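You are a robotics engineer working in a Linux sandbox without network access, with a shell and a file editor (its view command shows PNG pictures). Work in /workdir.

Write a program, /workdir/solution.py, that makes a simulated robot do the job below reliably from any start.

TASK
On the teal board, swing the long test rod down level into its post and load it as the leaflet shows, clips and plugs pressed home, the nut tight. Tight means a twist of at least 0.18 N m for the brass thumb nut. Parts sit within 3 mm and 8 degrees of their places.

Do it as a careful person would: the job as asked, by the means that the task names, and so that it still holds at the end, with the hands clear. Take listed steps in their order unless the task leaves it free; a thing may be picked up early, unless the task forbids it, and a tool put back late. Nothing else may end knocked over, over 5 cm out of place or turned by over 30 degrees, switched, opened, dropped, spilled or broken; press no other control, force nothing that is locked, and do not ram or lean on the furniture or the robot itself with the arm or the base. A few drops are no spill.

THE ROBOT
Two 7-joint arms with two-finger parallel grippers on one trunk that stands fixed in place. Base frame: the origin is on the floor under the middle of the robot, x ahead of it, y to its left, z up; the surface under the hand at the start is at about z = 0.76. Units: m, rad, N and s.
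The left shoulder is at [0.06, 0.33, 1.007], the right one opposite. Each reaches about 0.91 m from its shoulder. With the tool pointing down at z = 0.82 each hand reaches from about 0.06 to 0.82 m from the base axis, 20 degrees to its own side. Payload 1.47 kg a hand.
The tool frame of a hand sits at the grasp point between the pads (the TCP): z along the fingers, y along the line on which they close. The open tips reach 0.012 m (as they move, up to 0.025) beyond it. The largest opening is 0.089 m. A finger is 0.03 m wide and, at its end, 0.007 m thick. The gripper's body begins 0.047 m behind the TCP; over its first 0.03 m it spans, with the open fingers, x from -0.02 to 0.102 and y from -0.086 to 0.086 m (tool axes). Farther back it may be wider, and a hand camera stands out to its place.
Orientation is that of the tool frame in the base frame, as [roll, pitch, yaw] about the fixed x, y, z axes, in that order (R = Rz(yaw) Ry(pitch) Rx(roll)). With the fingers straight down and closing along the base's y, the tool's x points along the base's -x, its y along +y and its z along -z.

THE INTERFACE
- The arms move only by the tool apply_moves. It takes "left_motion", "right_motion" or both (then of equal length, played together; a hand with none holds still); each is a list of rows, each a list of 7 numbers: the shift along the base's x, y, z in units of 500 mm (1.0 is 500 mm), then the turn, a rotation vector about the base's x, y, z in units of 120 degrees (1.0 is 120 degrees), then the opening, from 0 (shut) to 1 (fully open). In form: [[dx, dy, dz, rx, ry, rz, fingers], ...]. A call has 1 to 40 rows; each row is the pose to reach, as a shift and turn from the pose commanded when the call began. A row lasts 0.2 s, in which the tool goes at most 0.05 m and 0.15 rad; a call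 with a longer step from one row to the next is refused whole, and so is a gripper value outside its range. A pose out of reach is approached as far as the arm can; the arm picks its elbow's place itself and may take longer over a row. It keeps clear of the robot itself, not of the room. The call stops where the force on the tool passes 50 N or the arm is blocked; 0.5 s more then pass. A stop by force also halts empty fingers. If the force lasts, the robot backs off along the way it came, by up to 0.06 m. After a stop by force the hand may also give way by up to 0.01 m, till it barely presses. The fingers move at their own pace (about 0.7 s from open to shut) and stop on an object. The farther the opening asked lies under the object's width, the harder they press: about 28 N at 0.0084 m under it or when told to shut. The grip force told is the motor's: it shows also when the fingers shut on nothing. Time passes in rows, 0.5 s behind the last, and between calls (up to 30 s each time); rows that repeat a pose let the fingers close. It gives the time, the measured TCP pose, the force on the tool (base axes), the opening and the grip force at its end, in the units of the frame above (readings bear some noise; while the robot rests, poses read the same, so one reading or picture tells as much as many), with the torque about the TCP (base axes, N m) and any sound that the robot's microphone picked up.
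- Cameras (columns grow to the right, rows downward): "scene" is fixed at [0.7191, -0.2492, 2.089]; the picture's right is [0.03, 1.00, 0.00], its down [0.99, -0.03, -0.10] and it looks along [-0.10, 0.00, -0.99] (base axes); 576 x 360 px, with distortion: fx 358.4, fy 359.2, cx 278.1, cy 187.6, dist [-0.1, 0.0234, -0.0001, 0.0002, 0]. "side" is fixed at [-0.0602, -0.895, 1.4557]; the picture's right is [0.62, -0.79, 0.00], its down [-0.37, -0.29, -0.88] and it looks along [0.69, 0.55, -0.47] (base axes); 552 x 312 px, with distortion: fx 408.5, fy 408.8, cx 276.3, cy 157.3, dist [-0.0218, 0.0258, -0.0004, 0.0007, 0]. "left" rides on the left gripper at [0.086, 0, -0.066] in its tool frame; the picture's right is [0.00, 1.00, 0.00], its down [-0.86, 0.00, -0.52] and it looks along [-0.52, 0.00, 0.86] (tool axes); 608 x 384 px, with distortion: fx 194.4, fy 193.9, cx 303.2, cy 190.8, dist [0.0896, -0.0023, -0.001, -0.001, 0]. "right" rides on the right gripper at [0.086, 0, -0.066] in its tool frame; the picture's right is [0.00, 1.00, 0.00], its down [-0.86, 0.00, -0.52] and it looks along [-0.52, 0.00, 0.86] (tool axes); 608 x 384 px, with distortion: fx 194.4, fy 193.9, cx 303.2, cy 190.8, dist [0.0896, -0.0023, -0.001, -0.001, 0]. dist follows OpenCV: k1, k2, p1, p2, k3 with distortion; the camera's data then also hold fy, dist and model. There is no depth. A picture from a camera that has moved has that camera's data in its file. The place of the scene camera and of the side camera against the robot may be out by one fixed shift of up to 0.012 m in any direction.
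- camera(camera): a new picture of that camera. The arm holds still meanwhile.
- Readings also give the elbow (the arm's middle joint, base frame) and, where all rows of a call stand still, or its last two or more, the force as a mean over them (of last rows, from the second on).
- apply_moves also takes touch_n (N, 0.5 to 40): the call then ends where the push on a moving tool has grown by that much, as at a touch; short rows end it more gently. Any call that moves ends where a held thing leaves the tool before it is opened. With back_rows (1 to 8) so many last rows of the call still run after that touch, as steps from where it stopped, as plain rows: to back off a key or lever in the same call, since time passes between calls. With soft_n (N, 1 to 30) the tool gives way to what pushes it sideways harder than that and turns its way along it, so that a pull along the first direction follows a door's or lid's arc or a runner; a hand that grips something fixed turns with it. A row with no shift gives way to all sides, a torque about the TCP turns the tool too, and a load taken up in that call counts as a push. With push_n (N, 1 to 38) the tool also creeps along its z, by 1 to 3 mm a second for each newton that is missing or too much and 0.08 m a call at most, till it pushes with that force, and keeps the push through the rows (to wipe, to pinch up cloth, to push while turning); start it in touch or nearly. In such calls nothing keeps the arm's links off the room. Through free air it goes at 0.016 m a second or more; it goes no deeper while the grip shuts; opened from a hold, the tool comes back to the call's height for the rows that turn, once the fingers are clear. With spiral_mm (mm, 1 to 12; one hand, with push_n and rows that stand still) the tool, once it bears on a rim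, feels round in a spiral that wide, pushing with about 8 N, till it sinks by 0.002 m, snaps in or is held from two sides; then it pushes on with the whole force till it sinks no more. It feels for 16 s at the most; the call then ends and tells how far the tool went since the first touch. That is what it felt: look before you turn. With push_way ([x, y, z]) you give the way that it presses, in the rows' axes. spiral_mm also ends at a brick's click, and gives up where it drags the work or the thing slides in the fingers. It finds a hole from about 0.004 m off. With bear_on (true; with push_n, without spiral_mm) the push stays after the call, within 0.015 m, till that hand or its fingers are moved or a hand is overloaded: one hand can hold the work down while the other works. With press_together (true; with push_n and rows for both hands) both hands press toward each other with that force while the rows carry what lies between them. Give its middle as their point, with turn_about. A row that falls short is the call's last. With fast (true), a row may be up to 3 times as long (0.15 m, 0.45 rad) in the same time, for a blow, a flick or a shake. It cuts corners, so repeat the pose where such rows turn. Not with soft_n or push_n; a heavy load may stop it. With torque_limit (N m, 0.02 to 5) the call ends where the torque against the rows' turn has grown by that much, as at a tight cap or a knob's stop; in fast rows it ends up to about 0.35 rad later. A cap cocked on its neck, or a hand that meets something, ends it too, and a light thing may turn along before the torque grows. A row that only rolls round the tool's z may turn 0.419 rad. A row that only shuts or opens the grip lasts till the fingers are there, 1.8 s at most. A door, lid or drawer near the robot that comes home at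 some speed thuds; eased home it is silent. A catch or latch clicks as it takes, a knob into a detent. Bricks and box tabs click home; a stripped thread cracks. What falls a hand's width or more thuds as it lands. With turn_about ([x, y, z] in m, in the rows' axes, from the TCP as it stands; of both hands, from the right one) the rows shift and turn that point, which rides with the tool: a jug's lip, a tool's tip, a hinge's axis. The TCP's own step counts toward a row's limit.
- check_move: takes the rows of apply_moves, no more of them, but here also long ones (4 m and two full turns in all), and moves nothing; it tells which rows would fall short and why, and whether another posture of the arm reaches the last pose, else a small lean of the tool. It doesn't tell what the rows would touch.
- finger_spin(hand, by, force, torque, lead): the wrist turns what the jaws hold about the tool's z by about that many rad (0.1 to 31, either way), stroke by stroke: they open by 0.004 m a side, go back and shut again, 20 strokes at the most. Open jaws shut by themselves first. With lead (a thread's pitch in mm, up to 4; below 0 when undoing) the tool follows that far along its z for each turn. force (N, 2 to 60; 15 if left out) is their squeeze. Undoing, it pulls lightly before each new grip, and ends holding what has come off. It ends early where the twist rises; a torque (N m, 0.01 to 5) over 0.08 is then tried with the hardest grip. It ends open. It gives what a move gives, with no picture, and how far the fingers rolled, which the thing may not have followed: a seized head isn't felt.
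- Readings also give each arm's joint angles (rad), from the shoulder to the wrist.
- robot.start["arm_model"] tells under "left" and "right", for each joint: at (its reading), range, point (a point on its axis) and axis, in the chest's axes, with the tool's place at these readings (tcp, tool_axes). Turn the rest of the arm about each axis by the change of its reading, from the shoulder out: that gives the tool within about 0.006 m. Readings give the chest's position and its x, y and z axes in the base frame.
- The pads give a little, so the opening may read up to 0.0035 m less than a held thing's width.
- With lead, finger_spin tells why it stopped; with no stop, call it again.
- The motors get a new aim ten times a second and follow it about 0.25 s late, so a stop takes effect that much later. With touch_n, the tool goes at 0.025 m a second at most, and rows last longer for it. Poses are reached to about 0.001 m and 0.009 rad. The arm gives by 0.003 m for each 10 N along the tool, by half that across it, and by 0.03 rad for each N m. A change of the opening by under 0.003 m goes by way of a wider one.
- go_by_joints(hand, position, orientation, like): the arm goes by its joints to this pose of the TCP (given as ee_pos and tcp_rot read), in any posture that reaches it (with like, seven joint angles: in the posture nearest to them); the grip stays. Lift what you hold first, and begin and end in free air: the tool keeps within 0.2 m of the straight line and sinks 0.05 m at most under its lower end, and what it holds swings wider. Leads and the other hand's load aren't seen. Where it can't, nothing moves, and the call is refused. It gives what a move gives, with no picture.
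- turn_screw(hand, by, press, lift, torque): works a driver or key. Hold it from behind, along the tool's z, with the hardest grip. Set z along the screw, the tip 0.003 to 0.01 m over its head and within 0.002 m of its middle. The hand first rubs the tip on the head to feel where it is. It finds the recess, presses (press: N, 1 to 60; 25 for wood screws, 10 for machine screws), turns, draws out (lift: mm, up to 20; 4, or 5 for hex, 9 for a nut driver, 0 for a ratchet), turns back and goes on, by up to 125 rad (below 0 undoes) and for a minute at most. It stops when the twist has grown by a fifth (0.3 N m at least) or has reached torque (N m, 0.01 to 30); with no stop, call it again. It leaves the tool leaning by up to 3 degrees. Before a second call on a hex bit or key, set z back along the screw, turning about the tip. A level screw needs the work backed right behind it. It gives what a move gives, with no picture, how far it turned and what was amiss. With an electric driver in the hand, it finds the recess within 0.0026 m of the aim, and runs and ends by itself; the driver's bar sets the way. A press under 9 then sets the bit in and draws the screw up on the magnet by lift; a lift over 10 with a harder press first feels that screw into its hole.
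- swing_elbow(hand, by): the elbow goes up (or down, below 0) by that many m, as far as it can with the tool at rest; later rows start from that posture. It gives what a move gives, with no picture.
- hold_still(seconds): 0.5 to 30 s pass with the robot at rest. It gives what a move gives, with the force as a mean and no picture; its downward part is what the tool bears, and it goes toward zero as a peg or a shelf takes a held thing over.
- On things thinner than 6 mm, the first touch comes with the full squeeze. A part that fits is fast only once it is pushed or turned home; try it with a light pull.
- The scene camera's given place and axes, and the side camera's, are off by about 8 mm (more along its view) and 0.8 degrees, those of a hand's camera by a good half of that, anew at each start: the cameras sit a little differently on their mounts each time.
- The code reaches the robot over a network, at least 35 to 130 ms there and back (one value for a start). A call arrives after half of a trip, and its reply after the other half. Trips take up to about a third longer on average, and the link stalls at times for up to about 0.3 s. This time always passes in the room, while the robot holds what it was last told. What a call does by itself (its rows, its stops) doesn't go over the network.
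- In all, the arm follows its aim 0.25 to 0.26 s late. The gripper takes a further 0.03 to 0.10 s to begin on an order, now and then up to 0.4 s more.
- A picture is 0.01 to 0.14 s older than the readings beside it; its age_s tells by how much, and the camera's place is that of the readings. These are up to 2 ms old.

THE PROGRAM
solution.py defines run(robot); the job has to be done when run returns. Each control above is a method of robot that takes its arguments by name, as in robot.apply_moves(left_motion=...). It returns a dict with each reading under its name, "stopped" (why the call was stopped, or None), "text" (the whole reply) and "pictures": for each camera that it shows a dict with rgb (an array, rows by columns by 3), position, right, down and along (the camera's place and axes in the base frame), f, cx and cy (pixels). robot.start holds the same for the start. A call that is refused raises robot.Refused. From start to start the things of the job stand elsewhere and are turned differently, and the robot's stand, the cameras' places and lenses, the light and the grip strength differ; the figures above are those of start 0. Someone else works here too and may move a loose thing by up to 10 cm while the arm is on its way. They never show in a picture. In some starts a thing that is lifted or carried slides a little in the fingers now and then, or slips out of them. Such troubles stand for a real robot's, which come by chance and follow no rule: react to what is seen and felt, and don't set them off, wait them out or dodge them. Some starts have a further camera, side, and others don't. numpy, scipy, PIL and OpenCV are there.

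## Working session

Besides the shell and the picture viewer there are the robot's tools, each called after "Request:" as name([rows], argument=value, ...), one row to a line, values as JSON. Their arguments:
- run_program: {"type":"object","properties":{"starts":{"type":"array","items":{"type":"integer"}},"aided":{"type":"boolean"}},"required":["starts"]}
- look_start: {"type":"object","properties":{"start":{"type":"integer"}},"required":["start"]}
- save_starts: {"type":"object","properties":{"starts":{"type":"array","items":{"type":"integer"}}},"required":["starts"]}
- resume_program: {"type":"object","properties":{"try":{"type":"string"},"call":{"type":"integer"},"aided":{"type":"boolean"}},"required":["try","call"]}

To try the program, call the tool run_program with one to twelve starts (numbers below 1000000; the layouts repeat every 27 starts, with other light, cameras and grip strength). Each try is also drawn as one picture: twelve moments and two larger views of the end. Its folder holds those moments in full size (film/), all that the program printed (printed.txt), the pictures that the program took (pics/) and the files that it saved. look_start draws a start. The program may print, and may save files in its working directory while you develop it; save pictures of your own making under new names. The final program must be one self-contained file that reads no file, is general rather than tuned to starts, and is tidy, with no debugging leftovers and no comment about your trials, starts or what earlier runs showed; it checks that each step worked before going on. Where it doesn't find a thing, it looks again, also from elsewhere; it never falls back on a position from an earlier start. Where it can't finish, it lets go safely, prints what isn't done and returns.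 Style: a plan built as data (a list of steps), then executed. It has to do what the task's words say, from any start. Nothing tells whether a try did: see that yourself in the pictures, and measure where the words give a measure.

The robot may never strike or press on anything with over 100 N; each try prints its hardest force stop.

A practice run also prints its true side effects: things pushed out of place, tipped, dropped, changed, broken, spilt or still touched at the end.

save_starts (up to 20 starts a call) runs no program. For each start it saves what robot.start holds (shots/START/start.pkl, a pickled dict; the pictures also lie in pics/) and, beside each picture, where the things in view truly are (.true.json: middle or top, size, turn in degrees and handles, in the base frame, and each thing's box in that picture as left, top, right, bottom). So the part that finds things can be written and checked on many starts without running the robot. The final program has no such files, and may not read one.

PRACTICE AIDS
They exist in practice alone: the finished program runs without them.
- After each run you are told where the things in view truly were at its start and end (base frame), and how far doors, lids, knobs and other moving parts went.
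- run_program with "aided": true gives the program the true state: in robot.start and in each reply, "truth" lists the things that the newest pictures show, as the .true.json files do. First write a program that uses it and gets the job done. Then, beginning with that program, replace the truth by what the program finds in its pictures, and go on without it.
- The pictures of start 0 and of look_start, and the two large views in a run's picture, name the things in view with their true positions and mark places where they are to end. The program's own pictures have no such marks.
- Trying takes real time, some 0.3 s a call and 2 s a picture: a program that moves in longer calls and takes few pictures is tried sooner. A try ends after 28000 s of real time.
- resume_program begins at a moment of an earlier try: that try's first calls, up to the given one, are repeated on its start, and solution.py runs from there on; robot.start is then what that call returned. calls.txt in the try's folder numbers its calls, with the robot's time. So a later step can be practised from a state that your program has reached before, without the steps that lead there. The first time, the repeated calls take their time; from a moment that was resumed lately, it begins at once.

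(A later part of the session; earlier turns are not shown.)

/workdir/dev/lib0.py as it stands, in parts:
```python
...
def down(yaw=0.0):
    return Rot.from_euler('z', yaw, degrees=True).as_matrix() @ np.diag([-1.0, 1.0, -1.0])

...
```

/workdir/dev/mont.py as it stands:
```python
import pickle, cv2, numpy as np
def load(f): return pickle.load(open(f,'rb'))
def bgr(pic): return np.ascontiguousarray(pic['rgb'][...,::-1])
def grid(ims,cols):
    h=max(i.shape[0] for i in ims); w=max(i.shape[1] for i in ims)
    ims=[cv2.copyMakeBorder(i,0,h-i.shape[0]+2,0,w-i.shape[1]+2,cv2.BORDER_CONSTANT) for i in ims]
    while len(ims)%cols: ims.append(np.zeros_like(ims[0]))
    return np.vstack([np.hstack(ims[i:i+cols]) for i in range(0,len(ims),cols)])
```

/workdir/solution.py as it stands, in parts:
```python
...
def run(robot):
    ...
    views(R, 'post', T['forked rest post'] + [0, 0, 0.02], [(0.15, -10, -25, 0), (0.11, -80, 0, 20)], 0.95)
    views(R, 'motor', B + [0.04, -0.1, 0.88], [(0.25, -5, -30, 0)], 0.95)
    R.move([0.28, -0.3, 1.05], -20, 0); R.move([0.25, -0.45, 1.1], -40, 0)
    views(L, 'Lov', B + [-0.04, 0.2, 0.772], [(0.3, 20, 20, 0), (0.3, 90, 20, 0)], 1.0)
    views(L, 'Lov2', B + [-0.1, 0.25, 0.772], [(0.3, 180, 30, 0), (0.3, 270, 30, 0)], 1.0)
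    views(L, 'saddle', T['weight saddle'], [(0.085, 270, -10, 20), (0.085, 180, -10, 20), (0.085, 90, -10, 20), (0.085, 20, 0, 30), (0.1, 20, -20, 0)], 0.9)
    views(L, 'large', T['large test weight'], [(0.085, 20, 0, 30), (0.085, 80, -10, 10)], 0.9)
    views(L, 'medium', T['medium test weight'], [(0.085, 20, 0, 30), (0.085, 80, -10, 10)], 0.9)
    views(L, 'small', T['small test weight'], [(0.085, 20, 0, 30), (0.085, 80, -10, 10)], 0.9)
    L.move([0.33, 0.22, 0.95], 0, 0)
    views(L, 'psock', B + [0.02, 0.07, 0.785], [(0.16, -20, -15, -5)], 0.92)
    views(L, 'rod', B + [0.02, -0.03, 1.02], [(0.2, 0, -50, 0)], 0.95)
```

View /workdir/runs/004_start15/film.png

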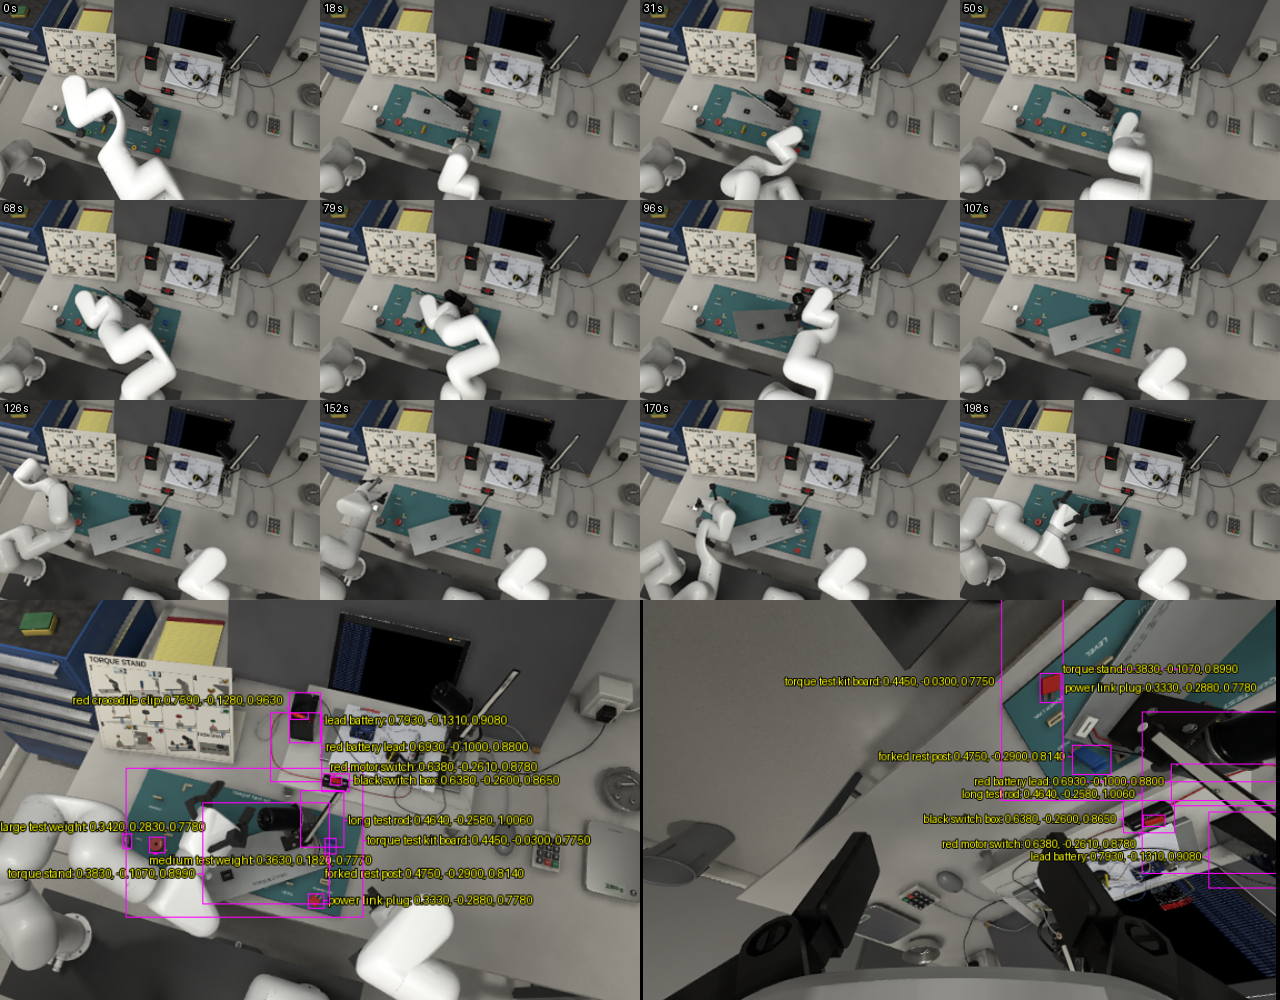

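```bash
cd /workdir
python3 - <<'E'
import sys; sys.path.insert(0,'dev')
from mont import *
import pickle
for s in range(0,27):
    d=load(f'shots/{s}/start.pkl'); print(s,np.round(d['left_joint angles'],1),np.round(d['right_joint angles'],1),np.round(d['left_tcp_rot'],1),np.round(d['right_tcp_rot'],1))
def proj(pic,P):
    Rc=np.array([pic['right'],pic['down'],pic['along']])
    Q=(np.atleast_2d(P)-pic['position'])@Rc.T
    return cv2.projectPoints(Q,np.zeros(3),np.zeros(3),np.array([[pic['f'],0,pic['cx']],[0,pic['fy'],pic['cy']],[0,0,1]]),pic['dist'])[0].reshape(-1,2)
ims=[]
for n,P in [('plug0',[.333,-.288,.778]),('plug1',[.333,-.288,.778]),('plug2',[.333,-.288,.778]),('plug3',[.333,-.288,.778]),('nut0',[.311,-.163,.779]),('nut1',[.311,-.163,.779]),('level0',[.359,.026,.786]),('level1',[.359,.026,.786]),('level2',[.359,.026,.786]),('sock0',[.425,-.2,.79]),('saddle0',[.408,.368,.771]),('saddle3',[.408,.368,.771])]:
    pic=load(f'runs/004_start15/{n}.pkl')['pic']; u,v=proj(pic,np.array(P))[0]
    im=cv2.getRectSubPix(bgr(pic),(150,130),(float(u),float(v)))[::-1,::-1]
    im=cv2.resize(im,None,fx=2.6,fy=2.6,interpolation=cv2.INTER_CUBIC); cv2.putText(im,n,(5,20),0,.7,(0,255,255),2); ims.append(im)
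cv2.imwrite('view/a.png',grid(ims,4))
E
```

```text
0 [ 1.1 -0.6 -0.4  2.  -0.2  1.7 -2.4] [ 1.2 -0.4 -0.5  1.7 -0.2  1.8 -2.4] [-3.1  0.   3.1] [ 3.1  0.  -3.1]
1 [ 1.1 -0.6 -0.4  2.1 -0.2  1.6 -2.4] [ 1.2 -0.5 -0.5  1.8 -0.2  1.8 -2.4] [3.1 0.  3.1] [3.1 0.  3.1]
2 [-1.1 -0.5  0.5  1.8  0.2  1.7  2.6] [ 0.8 -0.1  0.1  1.5  0.   1.7 -2.2] [-3.1  0.  -3.1] [-3.1  0.   3.1]
3 [ 0.9 -0.5 -0.5  2.  -0.2  1.5 -2.6] [ 0.7 -0.2 -0.1  1.9 -0.   1.5 -2.5] [ 3.1  0.  -3.1] [-3.1  0.   3.1]
4 [ 1.3 -0.9 -0.4  2.  -0.4  2.  -2.3] [ 0.8 -0.2 -0.1  1.6 -0.   1.7 -2.5] [3.1 0.  3.1] [3.1 0.  3.1]
5 [ 0.9 -0.3 -0.2  1.8 -0.1  1.6 -2.5] [ 1.4 -0.6 -0.7  2.  -0.4  1.6 -2.4] [-3.1  0.   3.1] [ 3.1  0.  -3.1]
6 [ 0.7 -0.3 -0.1  2.  -0.   1.5 -2.5] [ 1.1 -0.6 -0.4  2.1 -0.2  1.6 -2.4] [-3.1  0.  -3.1] [ 3.1  0.  -3.1]
7 [ 0.9 -0.5 -0.5  2.1 -0.2  1.5 -2.6] [ 0.7 -0.2 -0.   1.6 -0.   1.7 -2.5] [ 3.1  0.  -3.1] [-3.1  0.  -3.1]
8 [ 1.3 -0.8 -0.6  1.9 -0.4  1.9 -2.5] [ 0.7  0.   0.1  1.6 -0.   1.5 -2.3] [-3.1  0.   3.1] [-3.1  0.  -3.1]
9 [ 1.2 -0.6 -0.4  1.9 -0.2  1.8 -2.4] [ 0.7 -0.3  0.1  1.8  0.   1.6 -2.3] [ 3.1  0.  -3.1] [ 3.1  0.  -3.1]
10 [ 1.4 -0.7 -0.5  2.  -0.4  1.8 -2.3] [ 0.6 -0.2  0.   1.6  0.   1.7 -2.5] [3.1 0.  3.1] [-3.1  0.   3.1]
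11 [ 0.7 -0.1  0.1  1.9  0.   1.4 -2.4] [ 1.3 -0.8 -0.7  2.1 -0.5  1.7 -2.4] [-3.1  0.  -3.1] [ 3.1  0.  -3.1]
12 [ 1.2 -0.6 -0.5  1.9 -0.3  1.8 -2.4] [ 0.9 -0.3 -0.2  1.9 -0.1  1.5 -2.5] [3.1 0.  3.1] [-3.1  0.  -3.1]
13 [ 1.1 -0.4 -0.4  1.8 -0.1  1.7 -2.4] [ 1.2 -0.5 -0.5  1.9 -0.2  1.7 -2.4] [3.1 0.  3.1] [-3.1  0.   3.1]
14 [ 1.  -0.8 -0.5  2.  -0.4  1.8 -2.6] [ 0.6 -0.2  0.1  1.9  0.   1.4 -2.4] [-3.1  0.  -3.1] [-3.1  0.  -3.1]
15 [-1.  -0.5  0.6  1.9  0.3  1.7  2.7] [ 0.7 -0.2  0.1  1.8  0.   1.6 -2.3] [-3.1  0.   3.1] [ 3.1  0.  -3.1]
16 [ 0.7 -0.3 -0.1  1.9 -0.   1.6 -2.5] [ 1.2 -0.6 -0.5  1.9 -0.3  1.8 -2.4] [-3.1  0.  -3.1] [3.1 0.  3.1]
17 [ 1.1 -0.3 -0.4  1.7 -0.1  1.7 -2.4] [ 1.2 -0.5 -0.5  1.8 -0.2  1.8 -2.4] [-3.1  0.   3.1] [ 3.1  0.  -3.1]
18 [ 1.5 -0.7 -0.8  1.9 -0.4  1.7 -2.4] [ 1.  -0.5 -0.4  2.1 -0.2  1.5 -2.4] [-3.1  0.   3.1] [-3.1  0.   3.1]
19 [ 1.1 -0.4 -0.4  1.9 -0.2  1.6 -2.4] [ 1.2 -0.6 -0.5  2.  -0.2  1.6 -2.4] [-3.1  0.  -3.1] [-3.1  0.   3.1]
20 [ 0.9 -0.2 -0.2  1.7 -0.   1.7 -2.5] [ 1.2 -0.6 -0.4  1.9 -0.3  1.8 -2.4] [-3.1  0.  -3.1] [ 3.1  0.  -3.1]
21 [ 0.8 -0.2 -0.1  1.8 -0.   1.6 -2.5] [ 1.2 -0.6 -0.5  1.9 -0.2  1.7 -2.4] [ 3.1  0.  -3.1] [ 3.1  0.  -3.1]
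22 [ 1.3 -0.5 -0.5  1.9 -0.3  1.7 -2.3] [ 1.  -0.4 -0.3  2.1 -0.1  1.5 -2.4] [ 3.1  0.  -3.1] [3.1 0.  3.1]
23 [ 1.1 -0.7 -0.4  2.  -0.2  1.7 -2.4] [ 0.8 -0.3 -0.1  1.9 -0.   1.5 -2.5] [3.1 0.  3.1] [3.1 0.  3.1]
24 [ 0.9 -0.4 -0.3  1.9 -0.1  1.6 -2.5] [ 1.1 -0.5 -0.4  2.  -0.2  1.6 -2.4] [3.1 0.  3.1] [-3.1  0.  -3.1]
25 [ 0.8 -0.3 -0.1  2.  -0.   1.4 -2.5] [ 1.2 -0.6 -0.5  2.1 -0.3  1.6 -2.4] [3.1 0.  3.1] [-3.1  0.  -3.1]
26 [ 1.3 -0.7 -0.7  2.  -0.4  1.6 -2.4] [ 0.7 -0.2 -0.   1.6 -0.   1.7 -2.5] [-3.1  0.  -3.1] [ 3.1  0.  -3.1]
```

View /workdir/view/a.png

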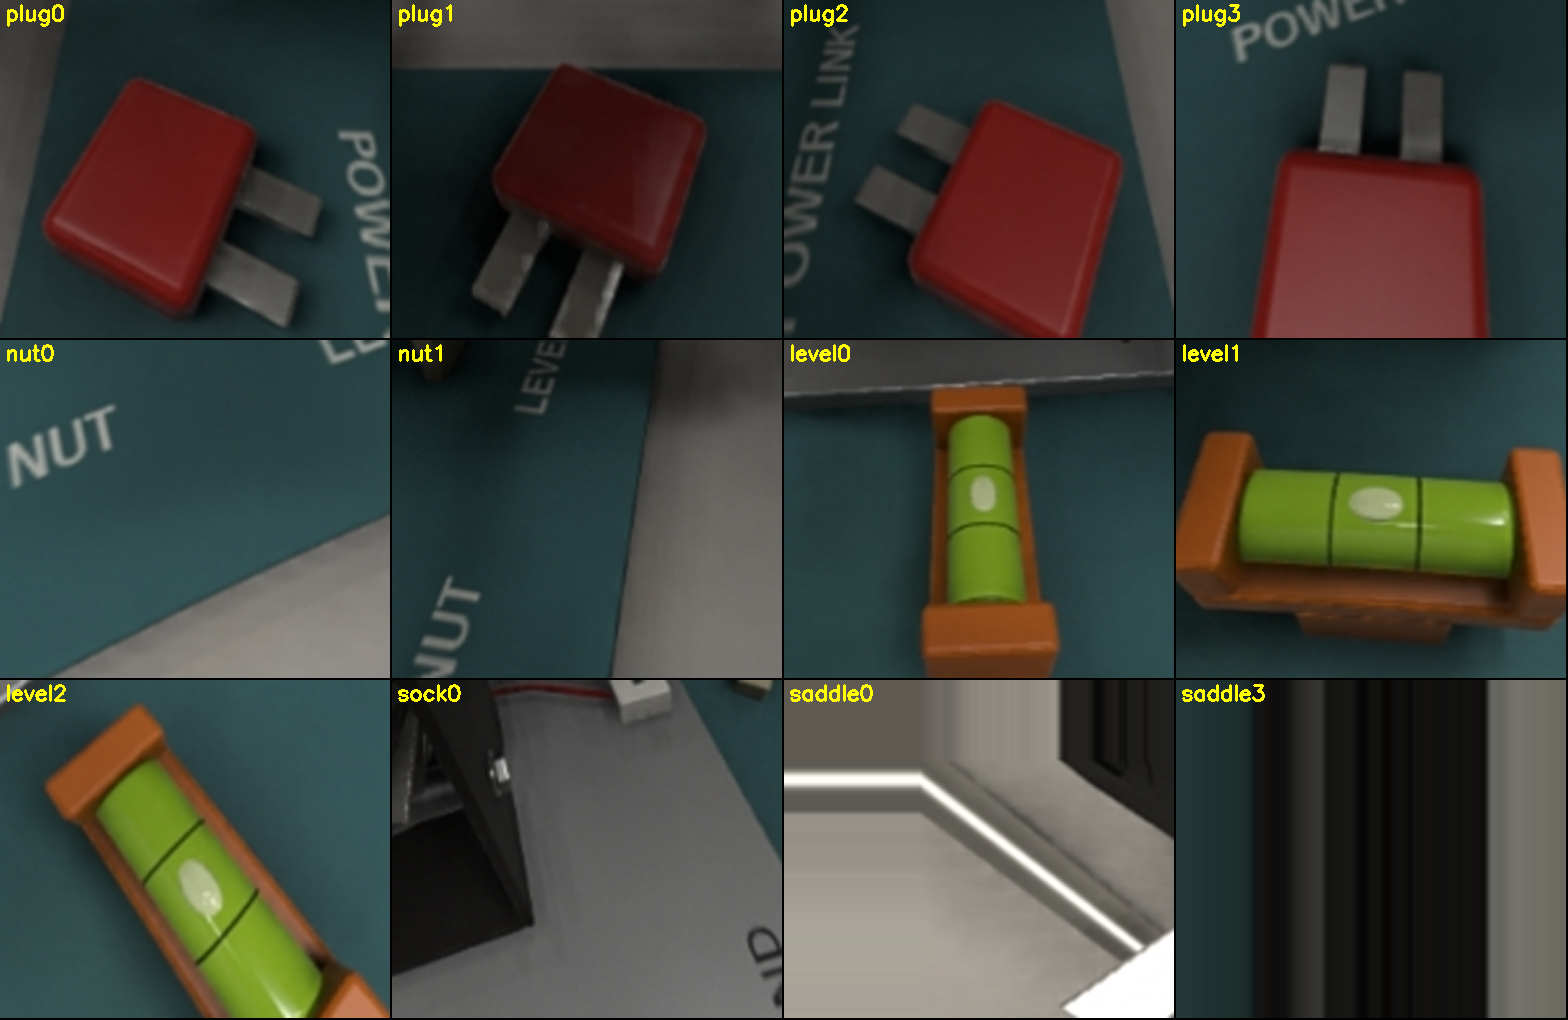

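```bash
cd /workdir
cat > dev/s1_geo.py <<'E'
import itertools

import cv2
import numpy as np
from scipy.spatial.transform import Rotation

MM = 0.001
X, Y, Z = np.eye(3)
TABLE, BOARD_TOP = 0.760, 0.772


class Trouble(Exception):
    """A step did not work out; it may be tried again."""


# ---------------------------------------------------------------- poses and boxes

def unit(v):
    v = np.asarray(v, float)
    return v / np.linalg.norm(v, axis=-1, keepdims=True)


def rotation(vector):
    return cv2.Rodrigues(np.asarray(vector, float))[0]


def rotvec(R):
    return Rotation.from_matrix(R[:3, :3]).as_rotvec()


def pose(p=(0, 0, 0), R=None):
    T = np.eye(4)
    T[:3, 3] = p
    if R is not None:
        T[:3, :3] = R
    return T


def turn(axis, degrees):
    return pose(R=rotation(np.asarray(axis) * np.radians(degrees)))


def inverse(T):
    return pose(-T[:3, :3].T @ T[:3, 3], T[:3, :3].T)


def apply(T, points):
    return np.asarray(points, float) @ T[:3, :3].T + T[:3, 3]


def shifted(T, by):
    return pose(by) @ T


def nudged(T, twist):
    """T moved by twist[:3] and turned about its own origin by twist[3:], in the parent's axes."""
    return pose(T[:3, 3] + twist[:3], rotation(twist[3:]) @ T[:3, :3])


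def offset(A, B):
    """The twist that takes pose A to pose B."""
    return np.r_[B[:3, 3] - A[:3, 3], rotvec(B[:3, :3] @ A[:3, :3].T)]


def apart(A, B):
    """Distance (m) and angle (degrees) between two poses."""
    d = offset(A, B)
    return np.linalg.norm(d[:3]), np.degrees(np.linalg.norm(d[3:]))


def axes_from(z, y):
    z = unit(z)
    y = unit(y - z * (z @ y))
    return np.column_stack([np.cross(y, z), y, z])


def attitude(yaw, lean=0.0):
    """Tool pointing down. At yaw 0 the camera is on the robot's side; lean > 0 raises the camera."""
    return turn(Z, yaw) @ turn(Y, lean + 180)


def box(x, y, z, frame=None):
    """A box given by its extents in mm, as a matrix that maps the unit cube onto it."""
    lo, hi = np.sort(np.array([x, y, z], float) * MM).T
    B = pose((lo + hi) / 2, np.diag((hi - lo) / 2))
    return B if frame is None else frame @ B


def beam(a, b, half):
    along = unit(b - a)
    R = axes_from(along, Y if abs(along[1]) < 0.9 else X)
    return pose((a + b) / 2, R * [half, half, np.linalg.norm(b - a) / 2])


def gaps(first, second, within=0.05):
    """Clearance between every pair of boxes (separating axes), capped at `within`."""
    first, second = np.asarray(first), np.asarray(second)
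    out = np.full((len(first), len(second)), within)
    between = first[:, None, :3, 3] - second[None, :, :3, 3]
    bound = np.abs(first[:, None, :3, :3]).sum(-1) + np.abs(second[None, :, :3, :3]).sum(-1)
    i, j = np.nonzero((np.abs(between) - bound).max(-1) < within)
    if len(i):
        a, b = first[i, :3, :3].swapaxes(1, 2), second[j, :3, :3].swapaxes(1, 2)
        ua, ub = unit(a), unit(b)
        lines = np.concatenate([ua, ub, np.cross(ua[:, :, None], ub[:, None]).reshape(-1, 9, 3)], 1)
        lines /= np.maximum(np.linalg.norm(lines, axis=2, keepdims=True), 1e-6)
        spread = np.abs(lines @ np.concatenate([a, b], 1).swapaxes(1, 2)).sum(2)
        gap = np.abs(lines @ between[i, j, :, None])[..., 0] - spread
        out[i, j] = np.minimum(np.where(spread > 1e-5, gap, -1).max(1), within)
    return out

E
cat > dev/s2_arm.py <<'E'

# ---------------------------------------------------------------- the robot

FULL_OPENING = 0.089
CAMERA_MOUNT = pose([0.0865, 0, -0.0655], axes_from([-0.518, 0, 0.855], np.array([-0.855, 0, -0.518])))


def tip_reach(opening):
    """How far the finger tips reach beyond the TCP; they swing forward as they close."""
    return np.sqrt(0.055 ** 2 - (opening / 2 - 0.009) ** 2) - 0.0299


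def hand_boxes(opening):
    """The hand in its tool frame; the first two boxes are the finger tips."""
    w, t = opening / 2 / MM, tip_reach(opening) / MM
    fingers = [box((-16, 16), (s * w, s * (w + thick)), (t - far, t - near))
               for thick, near, far in [(9, 0, 18), (15, 18, 38), (38, 38, 70)] for s in (1, -1)]
    return np.array(fingers + [
        box((-21, 21), (-w - 42, w + 42), (-105, -47)),
        box((-40, 40), (-56, 56), (-250, -77)),
        box((-70, -30), (-25, 25), (-215, -150)),
        box((72, 114), (-24, 24), (-100, -55)),
        box((30, 105), (-12, 12), (-170, -90))])


class Chain:
    """Kinematics of one arm, from the model that the robot gives."""

    def __init__(self, start, side):
        model = start["arm_model"][side]
        chest = pose(start["chest position"], np.array(start["chest axes"]).T)
        self.zero = np.array(model["at"])
        self.low, self.high = np.array(model["range"]).T
        self.points = apply(chest, model["point"])
        self.axes = unit(model["axis"]) @ chest[:3, :3].T
        tool_axes = Rotation.from_matrix(np.array(model["tool_axes"]).T).as_matrix()
        self.tool = chest @ pose(model["tcp"], tool_axes)

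    def forward(self, q):
        T, points, axes = np.eye(4), np.empty((7, 3)), np.empty((7, 3))
        for i, angle in enumerate(q - self.zero):
            points[i], axes[i] = T[:3, :3] @ self.points[i] + T[:3, 3], T[:3, :3] @ self.axes[i]
            R = rotation(self.axes[i] * angle)
            T = T @ pose(self.points[i] - R @ self.points[i], R)
        return T @ self.tool, points, axes

    def solve(self, goal, q, upright=0.0, rounds=25):
        """Joint angles near q that reach the goal, or None; `upright` pulls the elbow to the top."""
        for _ in range(rounds):
            T, points, axes = self.forward(q)
            miss = np.r_[goal[:3, 3] - T[:3, 3], 0.3 * cv2.Rodrigues(goal[:3, :3] @ T[:3, :3].T)[0][:, 0]]
            size = np.linalg.norm(miss)
            if size < 5e-4:
                return q
            J = np.vstack([np.cross(axes, T[:3, 3] - points).T, 0.3 * axes.T])
            pseudo = J.T @ np.linalg.inv(J @ J.T + 2e-4 * np.eye(6))
            pull = -upright * min(1.0, size * 20) * q * [0, 0, 1, 0, 0, 0, 0]
            step = pseudo @ miss + pull - pseudo @ (J @ pull)
            q = np.clip(q + step / max(1.0, np.abs(step).max() / 0.5), self.low + 0.03, self.high - 0.03)
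        return None

    def posture(self, goal):
        """The elbow-up posture for a tool pose, or None if there is none well inside the joint ranges."""
        wrist = goal[:3, 3] - 0.247 * goal[:3, 2] - self.points[0]
        if np.linalg.norm(wrist) > 0.70:
            return None
        q = np.array([np.arctan2(wrist[1], wrist[0]) * self.axes[0, 2], -0.1, 0, 2.0, 0, 1.0, 0])
        free = Chain.__new__(Chain)
        free.__dict__ = dict(self.__dict__, low=np.r_[self.low[:6], -9], high=np.r_[self.high[:6], 9])
        T, _, axes = self.forward(q)
        q[6] = rotvec(goal[:3, :3] @ T[:3, :3].T) @ axes[6]
        q = free.solve(goal, q, upright=0.5, rounds=40)
        if q is None:
            return None
        q[6] = (q[6] + np.pi) % (2 * np.pi) - np.pi
        inside = np.minimum(q - self.low, self.high - q)
        return q if inside.min() > 0.12 and q[3] > 0.65 and abs(q[2]) < 0.9 else None

    def link_boxes(self, q):
        _, p, axes = self.forward(q)
        bend = p[4] + unit(axes[4] * np.sign(axes[4] @ (p[3] - p[4]))) * 0.2
        return np.array([beam(p[6], p[4], 0.05), beam(p[4] - 0.25 * (bend - p[4]), bend, 0.06),
                         beam(bend, p[3], 0.065)])


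class Arm:
    """One arm: its readings, straight moves, and planned travel among obstacles."""

    def __init__(self, robot, side, obstacles):
        self.robot, self.side, self.obstacles = robot, side, obstacles
        self.chain = Chain(robot.start, side)
        self.sign = 1 if side == "left" else -1
        self.home = pose([0.24, 0.46 * self.sign, 1.06]) @ attitude(90 * self.sign)
        self.reply = robot.start
        self.order = FULL_OPENING
        self.load = np.empty((0, 4, 4))

    def read(self, name):
        return np.array(self.reply[f"{self.side}_{name}"])

    @property
    def tool(self):
        return pose(self.read("ee_pos"), Rotation.from_euler("xyz", self.read("tcp_rot")).as_matrix())

    @property
    def opening(self):
        return float(self.read("opening"))

    def rows(self, twists, **options):
        """Run rows given as twists from the commanded pose; returns why they stopped, if they did."""
        scale = np.repeat([0.5, np.radians(120)], 3)
        fingers = float(np.clip(self.order / FULL_OPENING, 0, 1))
        rows = [(np.asarray(twist) / scale).tolist() + [fingers] for twist in twists]
        self.reply = self.robot.apply_moves(**{f"{self.side}_motion": rows}, **options)
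        return self.reply["stopped"]

    def follow(self, path, rest=0, **options):
        """Run a list of closely spaced poses that begins at the present one."""
        while len(path) > 1:
            far = [i for i, T in enumerate(path) if i > 34 or apart(path[0], T)[1] > 150]
            count = far[0] if far else len(path)
            twists = [offset(path[0], T) for T in path[1:count]]
            stopped = self.rows(twists + twists[-1:] * (rest if count == len(path) else 0), **options)
            if stopped:
                return stopped
            path = path[count - 1:]
        return None

    @staticmethod
    def line(A, B, step=0.04):
        d = offset(A, B)
        count = int(max(np.linalg.norm(d[:3]) / step, np.linalg.norm(d[3:]) / 0.13)) + 1
        return [nudged(A, d * i / count) for i in range(count + 1)]

    def straight(self, goal, step=0.04, rest=0, **options):
        return self.follow(self.line(self.tool, goal, step), rest, **options)

    def settle(self, goal, within=0.3 * MM):
        """Take out what is left between the measured pose and the goal."""
        for _ in range(4):
            distance, angle = apart(self.tool, goal)
            if distance < within and angle < 0.3:
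                break
            self.straight(goal, rest=3)

    def fingers(self, opening):
        self.order = opening
        self.rows([np.zeros(6)] * 3)

    def clearance(self, T, q=None, opening=None, boxes=None):
        """The least gap between the hand (with its load, and its arm if q is given) and the room."""
        mine = T @ np.concatenate([hand_boxes(self.opening if opening is None else opening), self.load])
        if q is not None:
            mine = np.concatenate([mine, self.chain.link_boxes(q)])
        return gaps(mine, self.obstacles(self) if boxes is None else boxes).min()

    def sweep(self, A, qa, B, qb):
        """Poses and postures from A to B along a straight line in joint space."""
        ends = [offset(self.chain.forward(q)[0], T) for q, T in ((qa, A), (qb, B))]
        count = max(1, int(max(apart(A, B)[0] / 0.04, apart(A, B)[1] / 8)))
        while True:
            shares = np.linspace(0, 1, count + 1)
            joints = [qa + (qb - qa) * s for s in shares]
            path = [nudged(self.chain.forward(q)[0], ends[0] * (1 - s) + ends[1] * s)
                    for q, s in zip(joints, shares)]
            steps = np.array([apart(a, b) for a, b in zip(path, path[1:])]).max(0) / [0.045, 8.0]
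            if steps.max() <= 1:
                return path, joints
            count = int(count * steps.max()) + 1

    def exits(self, T, q, boxes, margin):
        """Straight ways out of a pose, short ones first, as (path, posture at its end)."""
        least = min(margin, self.clearance(T, q, boxes=boxes)) - 0.5 * MM
        found = [([T], q)]
        for way in (Z, -T[:3, 2], unit(Z - T[:3, 2] - 1.5 * X), unit(0.3 * Z - X)):
            path, at = [T], q
            for i in range(1, 17):
                path = path + [shifted(T, way * 0.025 * i)]
                at = self.chain.solve(path[-1], at)
                gap = -1 if at is None else self.clearance(path[-1], at, boxes=boxes)
                if gap < least:
                    break
                if i in (2, 4, 7, 10, 13, 16) and gap >= margin:
                    found.append((path, at))
        return sorted(found, key=lambda item: len(item[0]))

    def route(self, goal, margin=0.015):
        """A free path to the goal: straight out, across by the joints, straight in. None if none is found."""
        q_now, q_goal = self.read("joint angles"), self.chain.posture(goal)
        if q_goal is None:
            return None
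        boxes, start = self.obstacles(self), self.tool
        ways_out, ways_in = self.exits(start, q_now, boxes, margin), self.exits(goal, q_goal, boxes, margin)
        hub = pose([0.27, 0.22 * self.sign, 1.08]) @ attitude(120 * self.sign)
        q_hub = self.chain.posture(hub)

        def across(A, qa, B, qb):
            path, joints = self.sweep(A, qa, B, qb)
            halves = [(nudged(a, offset(a, b) / 2), None) for a, b in zip(path, path[1:])]
            checks = list(zip(path, joints)) + halves
            order = np.random.default_rng(0).permutation(len(checks))
            free = all(self.clearance(*checks[i], boxes=boxes) >= margin for i in order)
            return path if free else None

        pairs = sorted(itertools.product(ways_out, ways_in), key=lambda ab: len(ab[0][0]) + len(ab[1][0]))
        for (out, qa), (back, qb) in pairs[:150]:
            middle = across(out[-1], qa, back[-1], qb)
            if middle:
                return out[:-1] + middle + back[-2::-1]
        first = next((out[:-1] + path for out, q in ways_out for path in [across(out[-1], q, hub, q_hub)] if path), None)
        last = next((path[1:] + back[-2::-1] for back, q in ways_in for path in [across(hub, q_hub, back[-1], q)] if path), None)
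        return first + last if first and last else None

    def travel(self, goal, rest=3):
        for _ in range(2):
            path = self.route(goal)
            if path is None:
                raise Trouble(f"no free way for the {self.side} hand")
            stopped = self.follow(path, rest)
            if stopped:
                raise Trouble(f"the {self.side} hand was stopped on its way: {stopped}")
            distance, angle = apart(self.tool, goal)
            if distance < 0.008 and angle < 3:
                return
        raise Trouble(f"the {self.side} hand fell short of its goal")

E
cat > dev/ex3.py <<'E'
import pickle, time
def room(B):
    rod = pose([0.02, -0.135, 0.857]) @ turn(X, 55)
    leaflet = pose([0.287, 0.301, 0.76]) @ turn(Z, -4) @ pose([-0.0965, 0, 0]) @ turn(Y, 25)
    bs = [box((-170, 700), (-1200, 560), (700, 760)), box((-140, 140), (-330, 330), (760, 772)), box((-40, 110), (-195, 195), (772, 780)),
          box((10, 115), (-195, -85), (772, 935)), box((35, 110), (-120, 0), (880, 995)), box((-5, 5), (-15, 305), (-10, 10), rod),
          box((150, 600), (-620, -50), (760, 858)), box((175, 212), (-270, -190), (858, 888)), box((230, 400), (-160, 10), (858, 970)),
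          box((0, 40), (-215, 215), (0, 295), leaflet), box((15, 45), (-275, -245), (772, 856)), box((-40, -5), (-190, -145), (772, 798)),
          box((5, 35), (52, 88), (772, 795)), box((-140, 140), (-330, 330), (760, 784)), box((200, 900), (520, 1200), (700, 1000))]
    return B @ np.array(bs)

def run(robot):
    T = {t['name']: np.array(t['centre']) for t in robot.start['truth']}
    B = T['torque stand'] * [1, 1, 0] - [0.035, 0, 0]
    fixed = room(pose(B))
    extra = np.array([box((-25, 25), (-25, 25), (-20, 12 if 'saddle' not in n else 35), pose(T[n])) for n in T if n.split()[-1] in ('saddle', 'level') ])
    arms = {}
    def obstacles(arm):
        o = [a for a in arms.values() if a is not arm][0]
        return np.concatenate([fixed, extra, o.tool @ hand_boxes(0.089), o.chain.link_boxes(o.read('joint angles'))])
    L = arms['left'] = Arm(robot, 'left', obstacles); R = arms['right'] = Arm(robot, 'right', obstacles)
    def snap(A, name):
        r = robot.camera(camera=A.side); pic = r['pictures'][A.side]
        pickle.dump({'pic': pic, 'tool': A.tool, 'side': A.side, 'open': A.opening, 'B': B, 'truth': r.get('truth'), 'tools': {s: a.tool for s, a in arms.items()}, 'opens': {s: a.opening for s, a in arms.items()}}, open(name + '.pkl', 'wb'))
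    def view(A, name, tgt, dist, yaw, elev, off=15):
        best = None
        for dd, dy, de in sorted(itertools.product([0, 0.01, 0.02, 0.04, 0.07], [0, 15, -15, 30, -30], [0, 10, -10, 20, -20]), key=lambda t: t[0] * 800 + abs(t[1]) * .7 + abs(t[2])):
            G = attitude(yaw + dy, elev + de - 59 - off)
            C = G @ CAMERA_MOUNT
            G = shifted(G, tgt - apply(C, np.array([0, -np.sin(np.radians(off)), np.cos(np.radians(off))]) * (dist + dd)))
            if A.clearance(G) < 0.008: continue
            q = A.chain.posture(G)
            if q is None or A.clearance(G, q) < 0.008: continue
            try:
                t = time.time(); A.travel(G, 4)
            except Trouble as e:
                print(name, e); continue
            print(name, dd, dy, de, np.round(offset(A.tool, G) * 1000, 1), np.round(A.read('joint angles') - q, 1), round(time.time() - t, 1))
            snap(A, name); return
        print(name, 'no view')
    L.travel(L.home); R.travel(R.home)
    exec(PLAN, dict(globals(), **locals()))
E
cat > dev/plan3.txt <<'E'
PLAN = '''
for k, (y, yaw, el) in enumerate([(-0.2, -30, 65), (-0.2, -120, 80), (-0.2, -210, 80), (-0.1, -290, 70)]):
    view(R, f'Rov{k}', B + [-0.04, y, 0.772], 0.28, yaw, el)
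view(R, 'sock0', B + [-0.02, -0.17, 0.79], 0.09, -20, 70)
view(R, 'sock1', B + [-0.02, -0.17, 0.79], 0.12, -280, 50)
view(R, 'post0', T['forked rest post'] + [0, 0, 0.01], 0.13, -10, 35)
view(R, 'post1', T['forked rest post'] + [0, 0, 0.02], 0.12, -270, 45)
view(R, 'post2', T['forked rest post'] + [0, 0, 0.03], 0.10, -30, 80)
view(R, 'motor0', B + [0.04, -0.1, 0.88], 0.22, -10, 25)
view(R, 'motor1', B + [0.06, -0.12, 0.88], 0.25, -270, 45)
for k, (yaw, el) in enumerate([(-20, 80), (-100, 40), (-280, 40)]):
    view(R, f'nut{k}', T['brass thumb nut'], 0.08, yaw, el)
for k, (yaw, el) in enumerate([(-3, 25), (-93, 25), (-20, 80), (-183, 30)]):
    view(R, f'level{k}', T['clip-on bubble level'], 0.08, yaw, el)
for k, (yaw, el) in enumerate([(-3, 30), (-93, 30), (-270, 30), (-20, 80)]):
    view(R, f'plug{k}', T['power link plug'], 0.08, yaw, el)
R.travel(R.home)
for k, (y, yaw, el) in enumerate([(0.2, 30, 65), (0.2, 120, 80), (0.2, 210, 80), (0.2, 290, 70)]):
    view(L, f'Lov{k}', B + [-0.04, y, 0.772], 0.28, yaw, el)
for k, (yaw, el) in enumerate([(0, 30), (90, 30), (180, 40), (270, 30), (20, 80)]):
    view(L, f'saddle{k}', T['weight saddle'], 0.09, yaw, el)
for n in ['large', 'medium', 'small']:
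    for k, (yaw, el) in enumerate([(20, 85), (60, 35)]):
        view(L, f'{n}{k}', T[n + ' test weight'], 0.08, yaw, el)
view(L, 'psock0', B + [0.02, 0.07, 0.785], 0.09, -10, 60)
view(L, 'psock1', B + [0.02, 0.07, 0.785], 0.12, 270, 60)
view(L, 'rod0', B + [0.02, -0.0, 1.05], 0.15, 0, 20)
view(L, 'rod1', B + [0.02, -0.06, 0.96], 0.15, 0, 20)
L.travel(L.home)
R.travel(pose([0.26, -0.12, 1.0]) @ attitude(-90))
view(L, 'hand0', apply(R.tool, [0, 0, -0.08]), 0.25, 270, 20)
R.travel(pose([0.26, -0.12, 1.0]) @ attitude(-180)); snap(L, 'hand1')
R.fingers(0.025); snap(L, 'hand2'); snap(R, 'self0')
R.travel(pose([0.26, -0.12, 1.0]) @ attitude(-270)); snap(L, 'hand3')
'''
E
cat dev/s1_geo.py dev/s2_arm.py dev/plan3.txt dev/ex3.py > solution.py
cat > dev/fake.py <<'E'
"""Kinematic stand-in for the robot, for dry runs of plans."""
import pickle, json, glob, numpy as np, sys
class Fake:
    class Refused(Exception): pass
    def __init__(s, S, n):
        s.S = S; s.start = pickle.load(open(f'/workdir/shots/{n}/start.pkl', 'rb'))
        T = {}
        for f in glob.glob(f'/workdir/shots/{n}/pics/*.true.json'):
            for t in json.load(open(f))['things']: T[t['name']] = t
        s.start['truth'] = list(T.values()); s.state = dict(s.start); s.n = 0
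        s.ch = {k: S.Chain(s.start, k) for k in ('left', 'right')}
    def apply_moves(s, left_motion=None, right_motion=None, **kw):
        S = s.S; s.state = dict(s.state); s.n += 1
        for side, rows in (('left', left_motion), ('right', right_motion)):
            if not rows: continue
            assert len(rows) <= 40
            T0 = S.pose(s.state[side + '_ee_pos'], S.Rotation.from_euler('xyz', s.state[side + '_tcp_rot']).as_matrix())
            q = np.array(s.state[side + '_joint angles']); P = T0
            for r in rows:
                T = S.nudged(T0, np.array(r[:6]) * np.repeat([.5, np.radians(120)], 3))
                d, a = S.apart(P, T); assert d <= .05 and a <= 8.6, (d, a)
                q2 = s.ch[side].solve(T, q)
                if q2 is None: print('   fake: short', np.round(q, 2)); break
                q = q2; P = T
            s.state[side + '_ee_pos'] = P[:3, 3]; s.state[side + '_tcp_rot'] = S.Rotation.from_matrix(P[:3, :3]).as_euler('xyz')
            s.state[side + '_joint angles'] = q; s.state[side + '_opening'] = rows[-1][6] * .089
        return s.state
    def camera(s, camera): return s.start
E
mkdir -p /tmp/dry && cd /tmp/dry && time python3 -c "
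import sys; sys.path[:0]=['/workdir','/workdir/dev']
import solution as S, fake
f=fake.Fake(S,4); S.run(f); print(f.n)"
```

```text
Rov0 0 0 0 [ 0.  0.  0. -0.  0. -0.] [ 0.2 -0.  -0.2 -0.  -0.1  0.   0.1] 0.2
Rov1 0 0 0 [ 0.  0.  0.  0.  0. -0.] [ 0.1 -0.  -0.1 -0.  -0.  -0.   0. ] 0.2
Rov2 0 0 0 [ 0.  0.  0.  0. -0.  0.] [-0.4 -0.   0.4 -0.   0.2  0.  -0.2] 0.2
Rov3 0.01 0 0 [ 0.  0.  0. -0.  0.  0.] [-0.8 -0.1  0.7 -0.   0.3  0.1 -0.3] 0.2
sock0 0.07 30 -20 [ 0.  0.  0.  0.  0. -0.] [ 0.4 -0.  -0.5 -0.  -0.4  0.1  0.3] 0.5
sock1 0.04 -30 -20 [ 0.  0.  0.  0. -0.  0.] [-0.4  0.   0.3 -0.   0.1  0.2 -0.1] 0.5
post0 0.01 30 0 [ 0.  0.  0. -0.  0.  0.] [-0.5  0.1  0.6 -0.1  0.7  0.2 -0.5] 0.3
post1 0 0 0 [-0.  0.  0.  0. -0. -0.] [ 0. -0. -0.  0. -0. -0.  0.] 0.3
post2 0 0 0 [ 0.  0.  0.  0. -0.  0.] [ 0.  0. -0. -0.  0.  0. -0.] 0.6
motor0 0 0 0 [ 0.  0.  0. -0. -0. -0.] [-0.6 -0.2  0.5  0.1  0.4 -0.3 -0.3] 0.7
motor1 0 0 0 [ 0.  0.  0.  0.  0. -0.] [-0.7 -0.   0.6 -0.   0.1  0.  -0.1] 0.3
nut0 0.04 0 -20 [ 0.  0.  0. -0.  0. -0.] [-0.6  0.   0.6 -0.  -0.   0.   0. ] 2.6
nut1 0 15 0 [ 0.  0.  0. -0.  0.  0.] [-0.6  0.1  0.6 -0.  -0.2  0.1  0.1] 0.3
nut2 0 0 0 [ 0.  0.  0. -0.  0. -0.] [-0.8  0.   0.8  0.  -0.  -0.1  0. ] 0.4
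level0 0 0 0 [0. 0. 0. 0. 0. 0.] [-0.7  0.1  0.8 -0.  -0.2  0.2  0. ] 0.6
level1 0 0 10 [0. 0. 0. 0. 0. 0.] [-0.5  0.1  0.7 -0.  -0.3  0.1  0.2] 0.3
level2 0.02 0 -10 [ 0.  0.  0. -0.  0. -0.] [-1.   0.2  1.  -0.  -0.6  0.2  0.4] 0.4
level3 0 0 10 [ 0.  0.  0. -0. -0.  0.] [-0.7  0.1  0.7  0.  -0.3 -0.1  0.2] 0.7
plug0 no view
plug1 0.01 0 0 [ 0.  0.  0. -0.  0.  0.] [-0.3 -0.   0.3  0.   0.1 -0.1 -0.1] 0.3
plug2 0 0 0 [ 0. -0. -0.  0.  0. -0.] [-0.  0.  0. -0.  0.  0. -0.] 0.3
plug3 0.01 0 -20 [0. 0. 0. 0. 0. 0.] [ 0.1  0.  -0.2 -0.  -0.2  0.   0.1] 0.3
Lov0 0 0 0 [ 0.  0.  0.  0. -0.  0.] [ 0.7 -0.1 -0.6 -0.  -0.3  0.1  0.3] 0.2
Lov1 0 0 0 [-0.  0.  0. -0.  0.  0.] [ 0.6 -0.1 -0.5 -0.  -0.3  0.   0.2] 0.3
Lov2 0 0 0 [ 0.  0.  0.  0. -0. -0.] [ 0.1 -0.  -0.1 -0.  -0.   0.   0. ] 0.3
Lov3 0 0 0 [-0. -0.  0. -0.  0. -0.] [ 0.  0. -0. -0. -0.  0.  0.] 0.3
saddle0 no view
saddle1 0 0 0 [ 0.  0.  0.  0.  0. -0.] [ 0.3 -0.  -0.3 -0.  -0.   0.   0. ] 0.3
saddle2 0 0 0 [0. 0. 0. 0. 0. 0.] [ 0.4 -0.  -0.4 -0.  -0.1 -0.   0.1] 0.2
saddle3 0 0 0 [ 0.  0.  0. -0. -0. -0.] [ 0.5 -0.1 -0.5  0.  -0.2 -0.1  0.1] 0.2
saddle4 0 0 0 [0. 0. 0. 0. 0. 0.] [ 1.2 -0.3 -1.2 -0.  -0.6  0.1  0.4] 0.4
large0 0.01 0 -10 [ 0.  0.  0.  0. -0.  0.] [ 2.2 -0.9 -2.2 -0.  -0.7  0.2  0.5] 0.2
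large1 0 0 10 [ 0.  0.  0.  0.  0. -0.] [ 1.4  0.4 -1.3  0.1  1.2 -0.3 -0.9] 0.4
medium0 0.02 -15 -10 [ 0.  0.  0.  0.  0. -0.] [ 1.2 -0.2 -1.2 -0.  -0.4  0.1  0.3] 0.8
medium1 0 30 0 [ 0.  0.  0. -0.  0. -0.] [ 0.4 -0.  -0.4 -0.  -0.   0.   0. ] 0.2
small0 0.04 -15 -20 [0. 0. 0. 0. 0. 0.] [ 0.2  0.  -0.2  0.   0.1 -0.  -0.1] 0.3
small1 0.02 0 0 [0. 0. 0. 0. 0. 0.] [ 0.3  0.  -0.4  0.   0.2 -0.1 -0.2] 0.4
psock0 0 -15 -20 [ 0. -0.  0. -0. -0. -0.] [ 0.   0.  -0.   0.   0.1 -0.  -0.1] 1.3
psock1 0 0 -10 [ 0. -0.  0. -0.  0.  0.] [ 0.3  0.  -0.3 -0.   0.1  0.  -0.1] 2.1
rod0 0 0 0 [-0.  0.  0.  0. -0. -0.] [ 0.3 -0.  -0.2 -0.  -0.1  0.1  0. ] 1.5
rod1 0 0 0 [ 0.  0.  0. -0.  0.  0.] [ 0.2  0.  -0.2 -0.  -0.   0.   0. ] 0.2
hand0 0 0 0 [ 0.  0. -0. -0.  0.  0.] [-0.7 -0.1  0.3 -0.   0.3  0.4 -0.2] 0.2
66
real	0m27.836s
user	0m27.771s
sys	0m0.092s
```

```bash
cd /workdir; python3 - <<'E'
s=open('dev/plan3.txt').read()
s=s.replace("[(-3, 25), (-93, 25), (-20, 80), (-183, 30)]","[(-4, 22), (-94, 22), (-20, 80), (-274, 25)]")
s=s.replace("[(-3, 30), (-93, 30), (-270, 30), (-20, 80)]","[(-26, 25), (-116, 25), (-296, 25), (-40, 80)]")
s=s.replace("[(0, 30), (90, 30), (180, 40), (270, 30), (20, 80)]","[(0, 25), (88, 25), (178, 30), (268, 25), (20, 80)]")
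s=s.replace("T['small test weight']","T['small test weight']").replace("for n in ['large', 'medium', 'small']:","for n in ['large', 'medium']:")
s=s.replace("R.travel(R.home)\nfor k, (y","for k, (yaw, el) in enumerate([(-20, 80), (-100, 40), (-280, 40)]):\n    view(R, f'small{k}', T['small test weight'], 0.08, yaw, el)\nR.travel(R.home)\nfor k, (y")
open('dev/plan3.txt','w').write(s)
s=open('dev/ex3.py').read()
s=s.replace("        pickle.dump({'pic'","        for t in r.get('truth') or []: T.setdefault(t['name'], np.zeros(3))[:] = t['centre']\n        pickle.dump({'pic'")
open('dev/ex3.py','w').write(s)
E
cat dev/s1_geo.py dev/s2_arm.py dev/plan3.txt dev/ex3.py > solution.py; cd /tmp/dry && python3 -c "
import sys; sys.path[:0]=['/workdir','/workdir/dev']
import solution as S, fake
f=fake.Fake(S,12); S.run(f); print(f.n)" | cut -c1-22 | paste - - - -
```

```text
Rov0 0 0 0 [-0. -0. -0	Rov1 0 0 0 [ 0.  0.  0	Rov2 0 0 0 [ 0.  0.  0	Rov3 0.01 0 0 [ 0.  0.
sock0 0.07 30 -20 [ 0.	sock1 0.04 -30 -20 [ 0	post0 0.01 30 0 [ 0.  	post1 0 0 0 [ 0.  0.  
post2 0 0 0 [ 0.  0.  	motor0 0 0 0 [ 0.  0. 	motor1 0 0 0 [ 0.  0. 	nut0 0.01 0 -20 [ 0. -
nut1 0 0 0 [ 0.  0.  0	nut2 0 0 0 [0. 0. 0. 0	level0 0 0 0 [ 0.  0. 	level1 0 0 10 [ 0.  0.
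level2 0.01 0 -10 [ 0.	level3 0.01 0 0 [ 0.  	plug0 0 0 20 [0. 0. 0.	plug1 0 -30 10 [0. 0. 
plug2 0 0 0 [ 0.  0.  	plug3 0 0 0 [ 0.  0.  	small0 0.02 0 -10 [ 0.	small1 0 0 0 [ 0.  0. 
small2 0 0 0 [ 0.  0. 	Lov0 0 0 0 [0. 0. 0. 0	Lov1 0 0 0 [-0. -0. -0	Lov2 0 0 0 [ 0.  0.  0
Lov3 0 0 0 [ 0.  0.  0	saddle0 0 15 0 [ 0.  0	saddle1 0 0 0 [ 0.  0.	saddle2 0 0 0 [ 0.  0.
saddle3 0 0 0 [ 0.  0.	saddle4 0 0 0 [ 0.  0.	   fake: short [ 0.48 	   fake: short [ 0.48 
large0 the left hand f	   fake: short [ 0.47 	   fake: short [ 0.47 	large0 the left hand f
   fake: short [ 0.47 	   fake: short [ 0.47 	large0 the left hand f	large0 0.02 15 0 [0. 0
large1 0 0 10 [ 0.  0.	medium0 0.04 0 -20 [ 0	medium1 0 0 0 [ 0.  0.	psock0 0 -15 -20 [ 0. 
psock1 0 0 -10 [ 0. -0	rod0 0 0 0 [ 0. -0.  0	rod1 0 0 0 [ 0.  0.  0	hand0 0 0 0 [ 0. -0.  
78			
```

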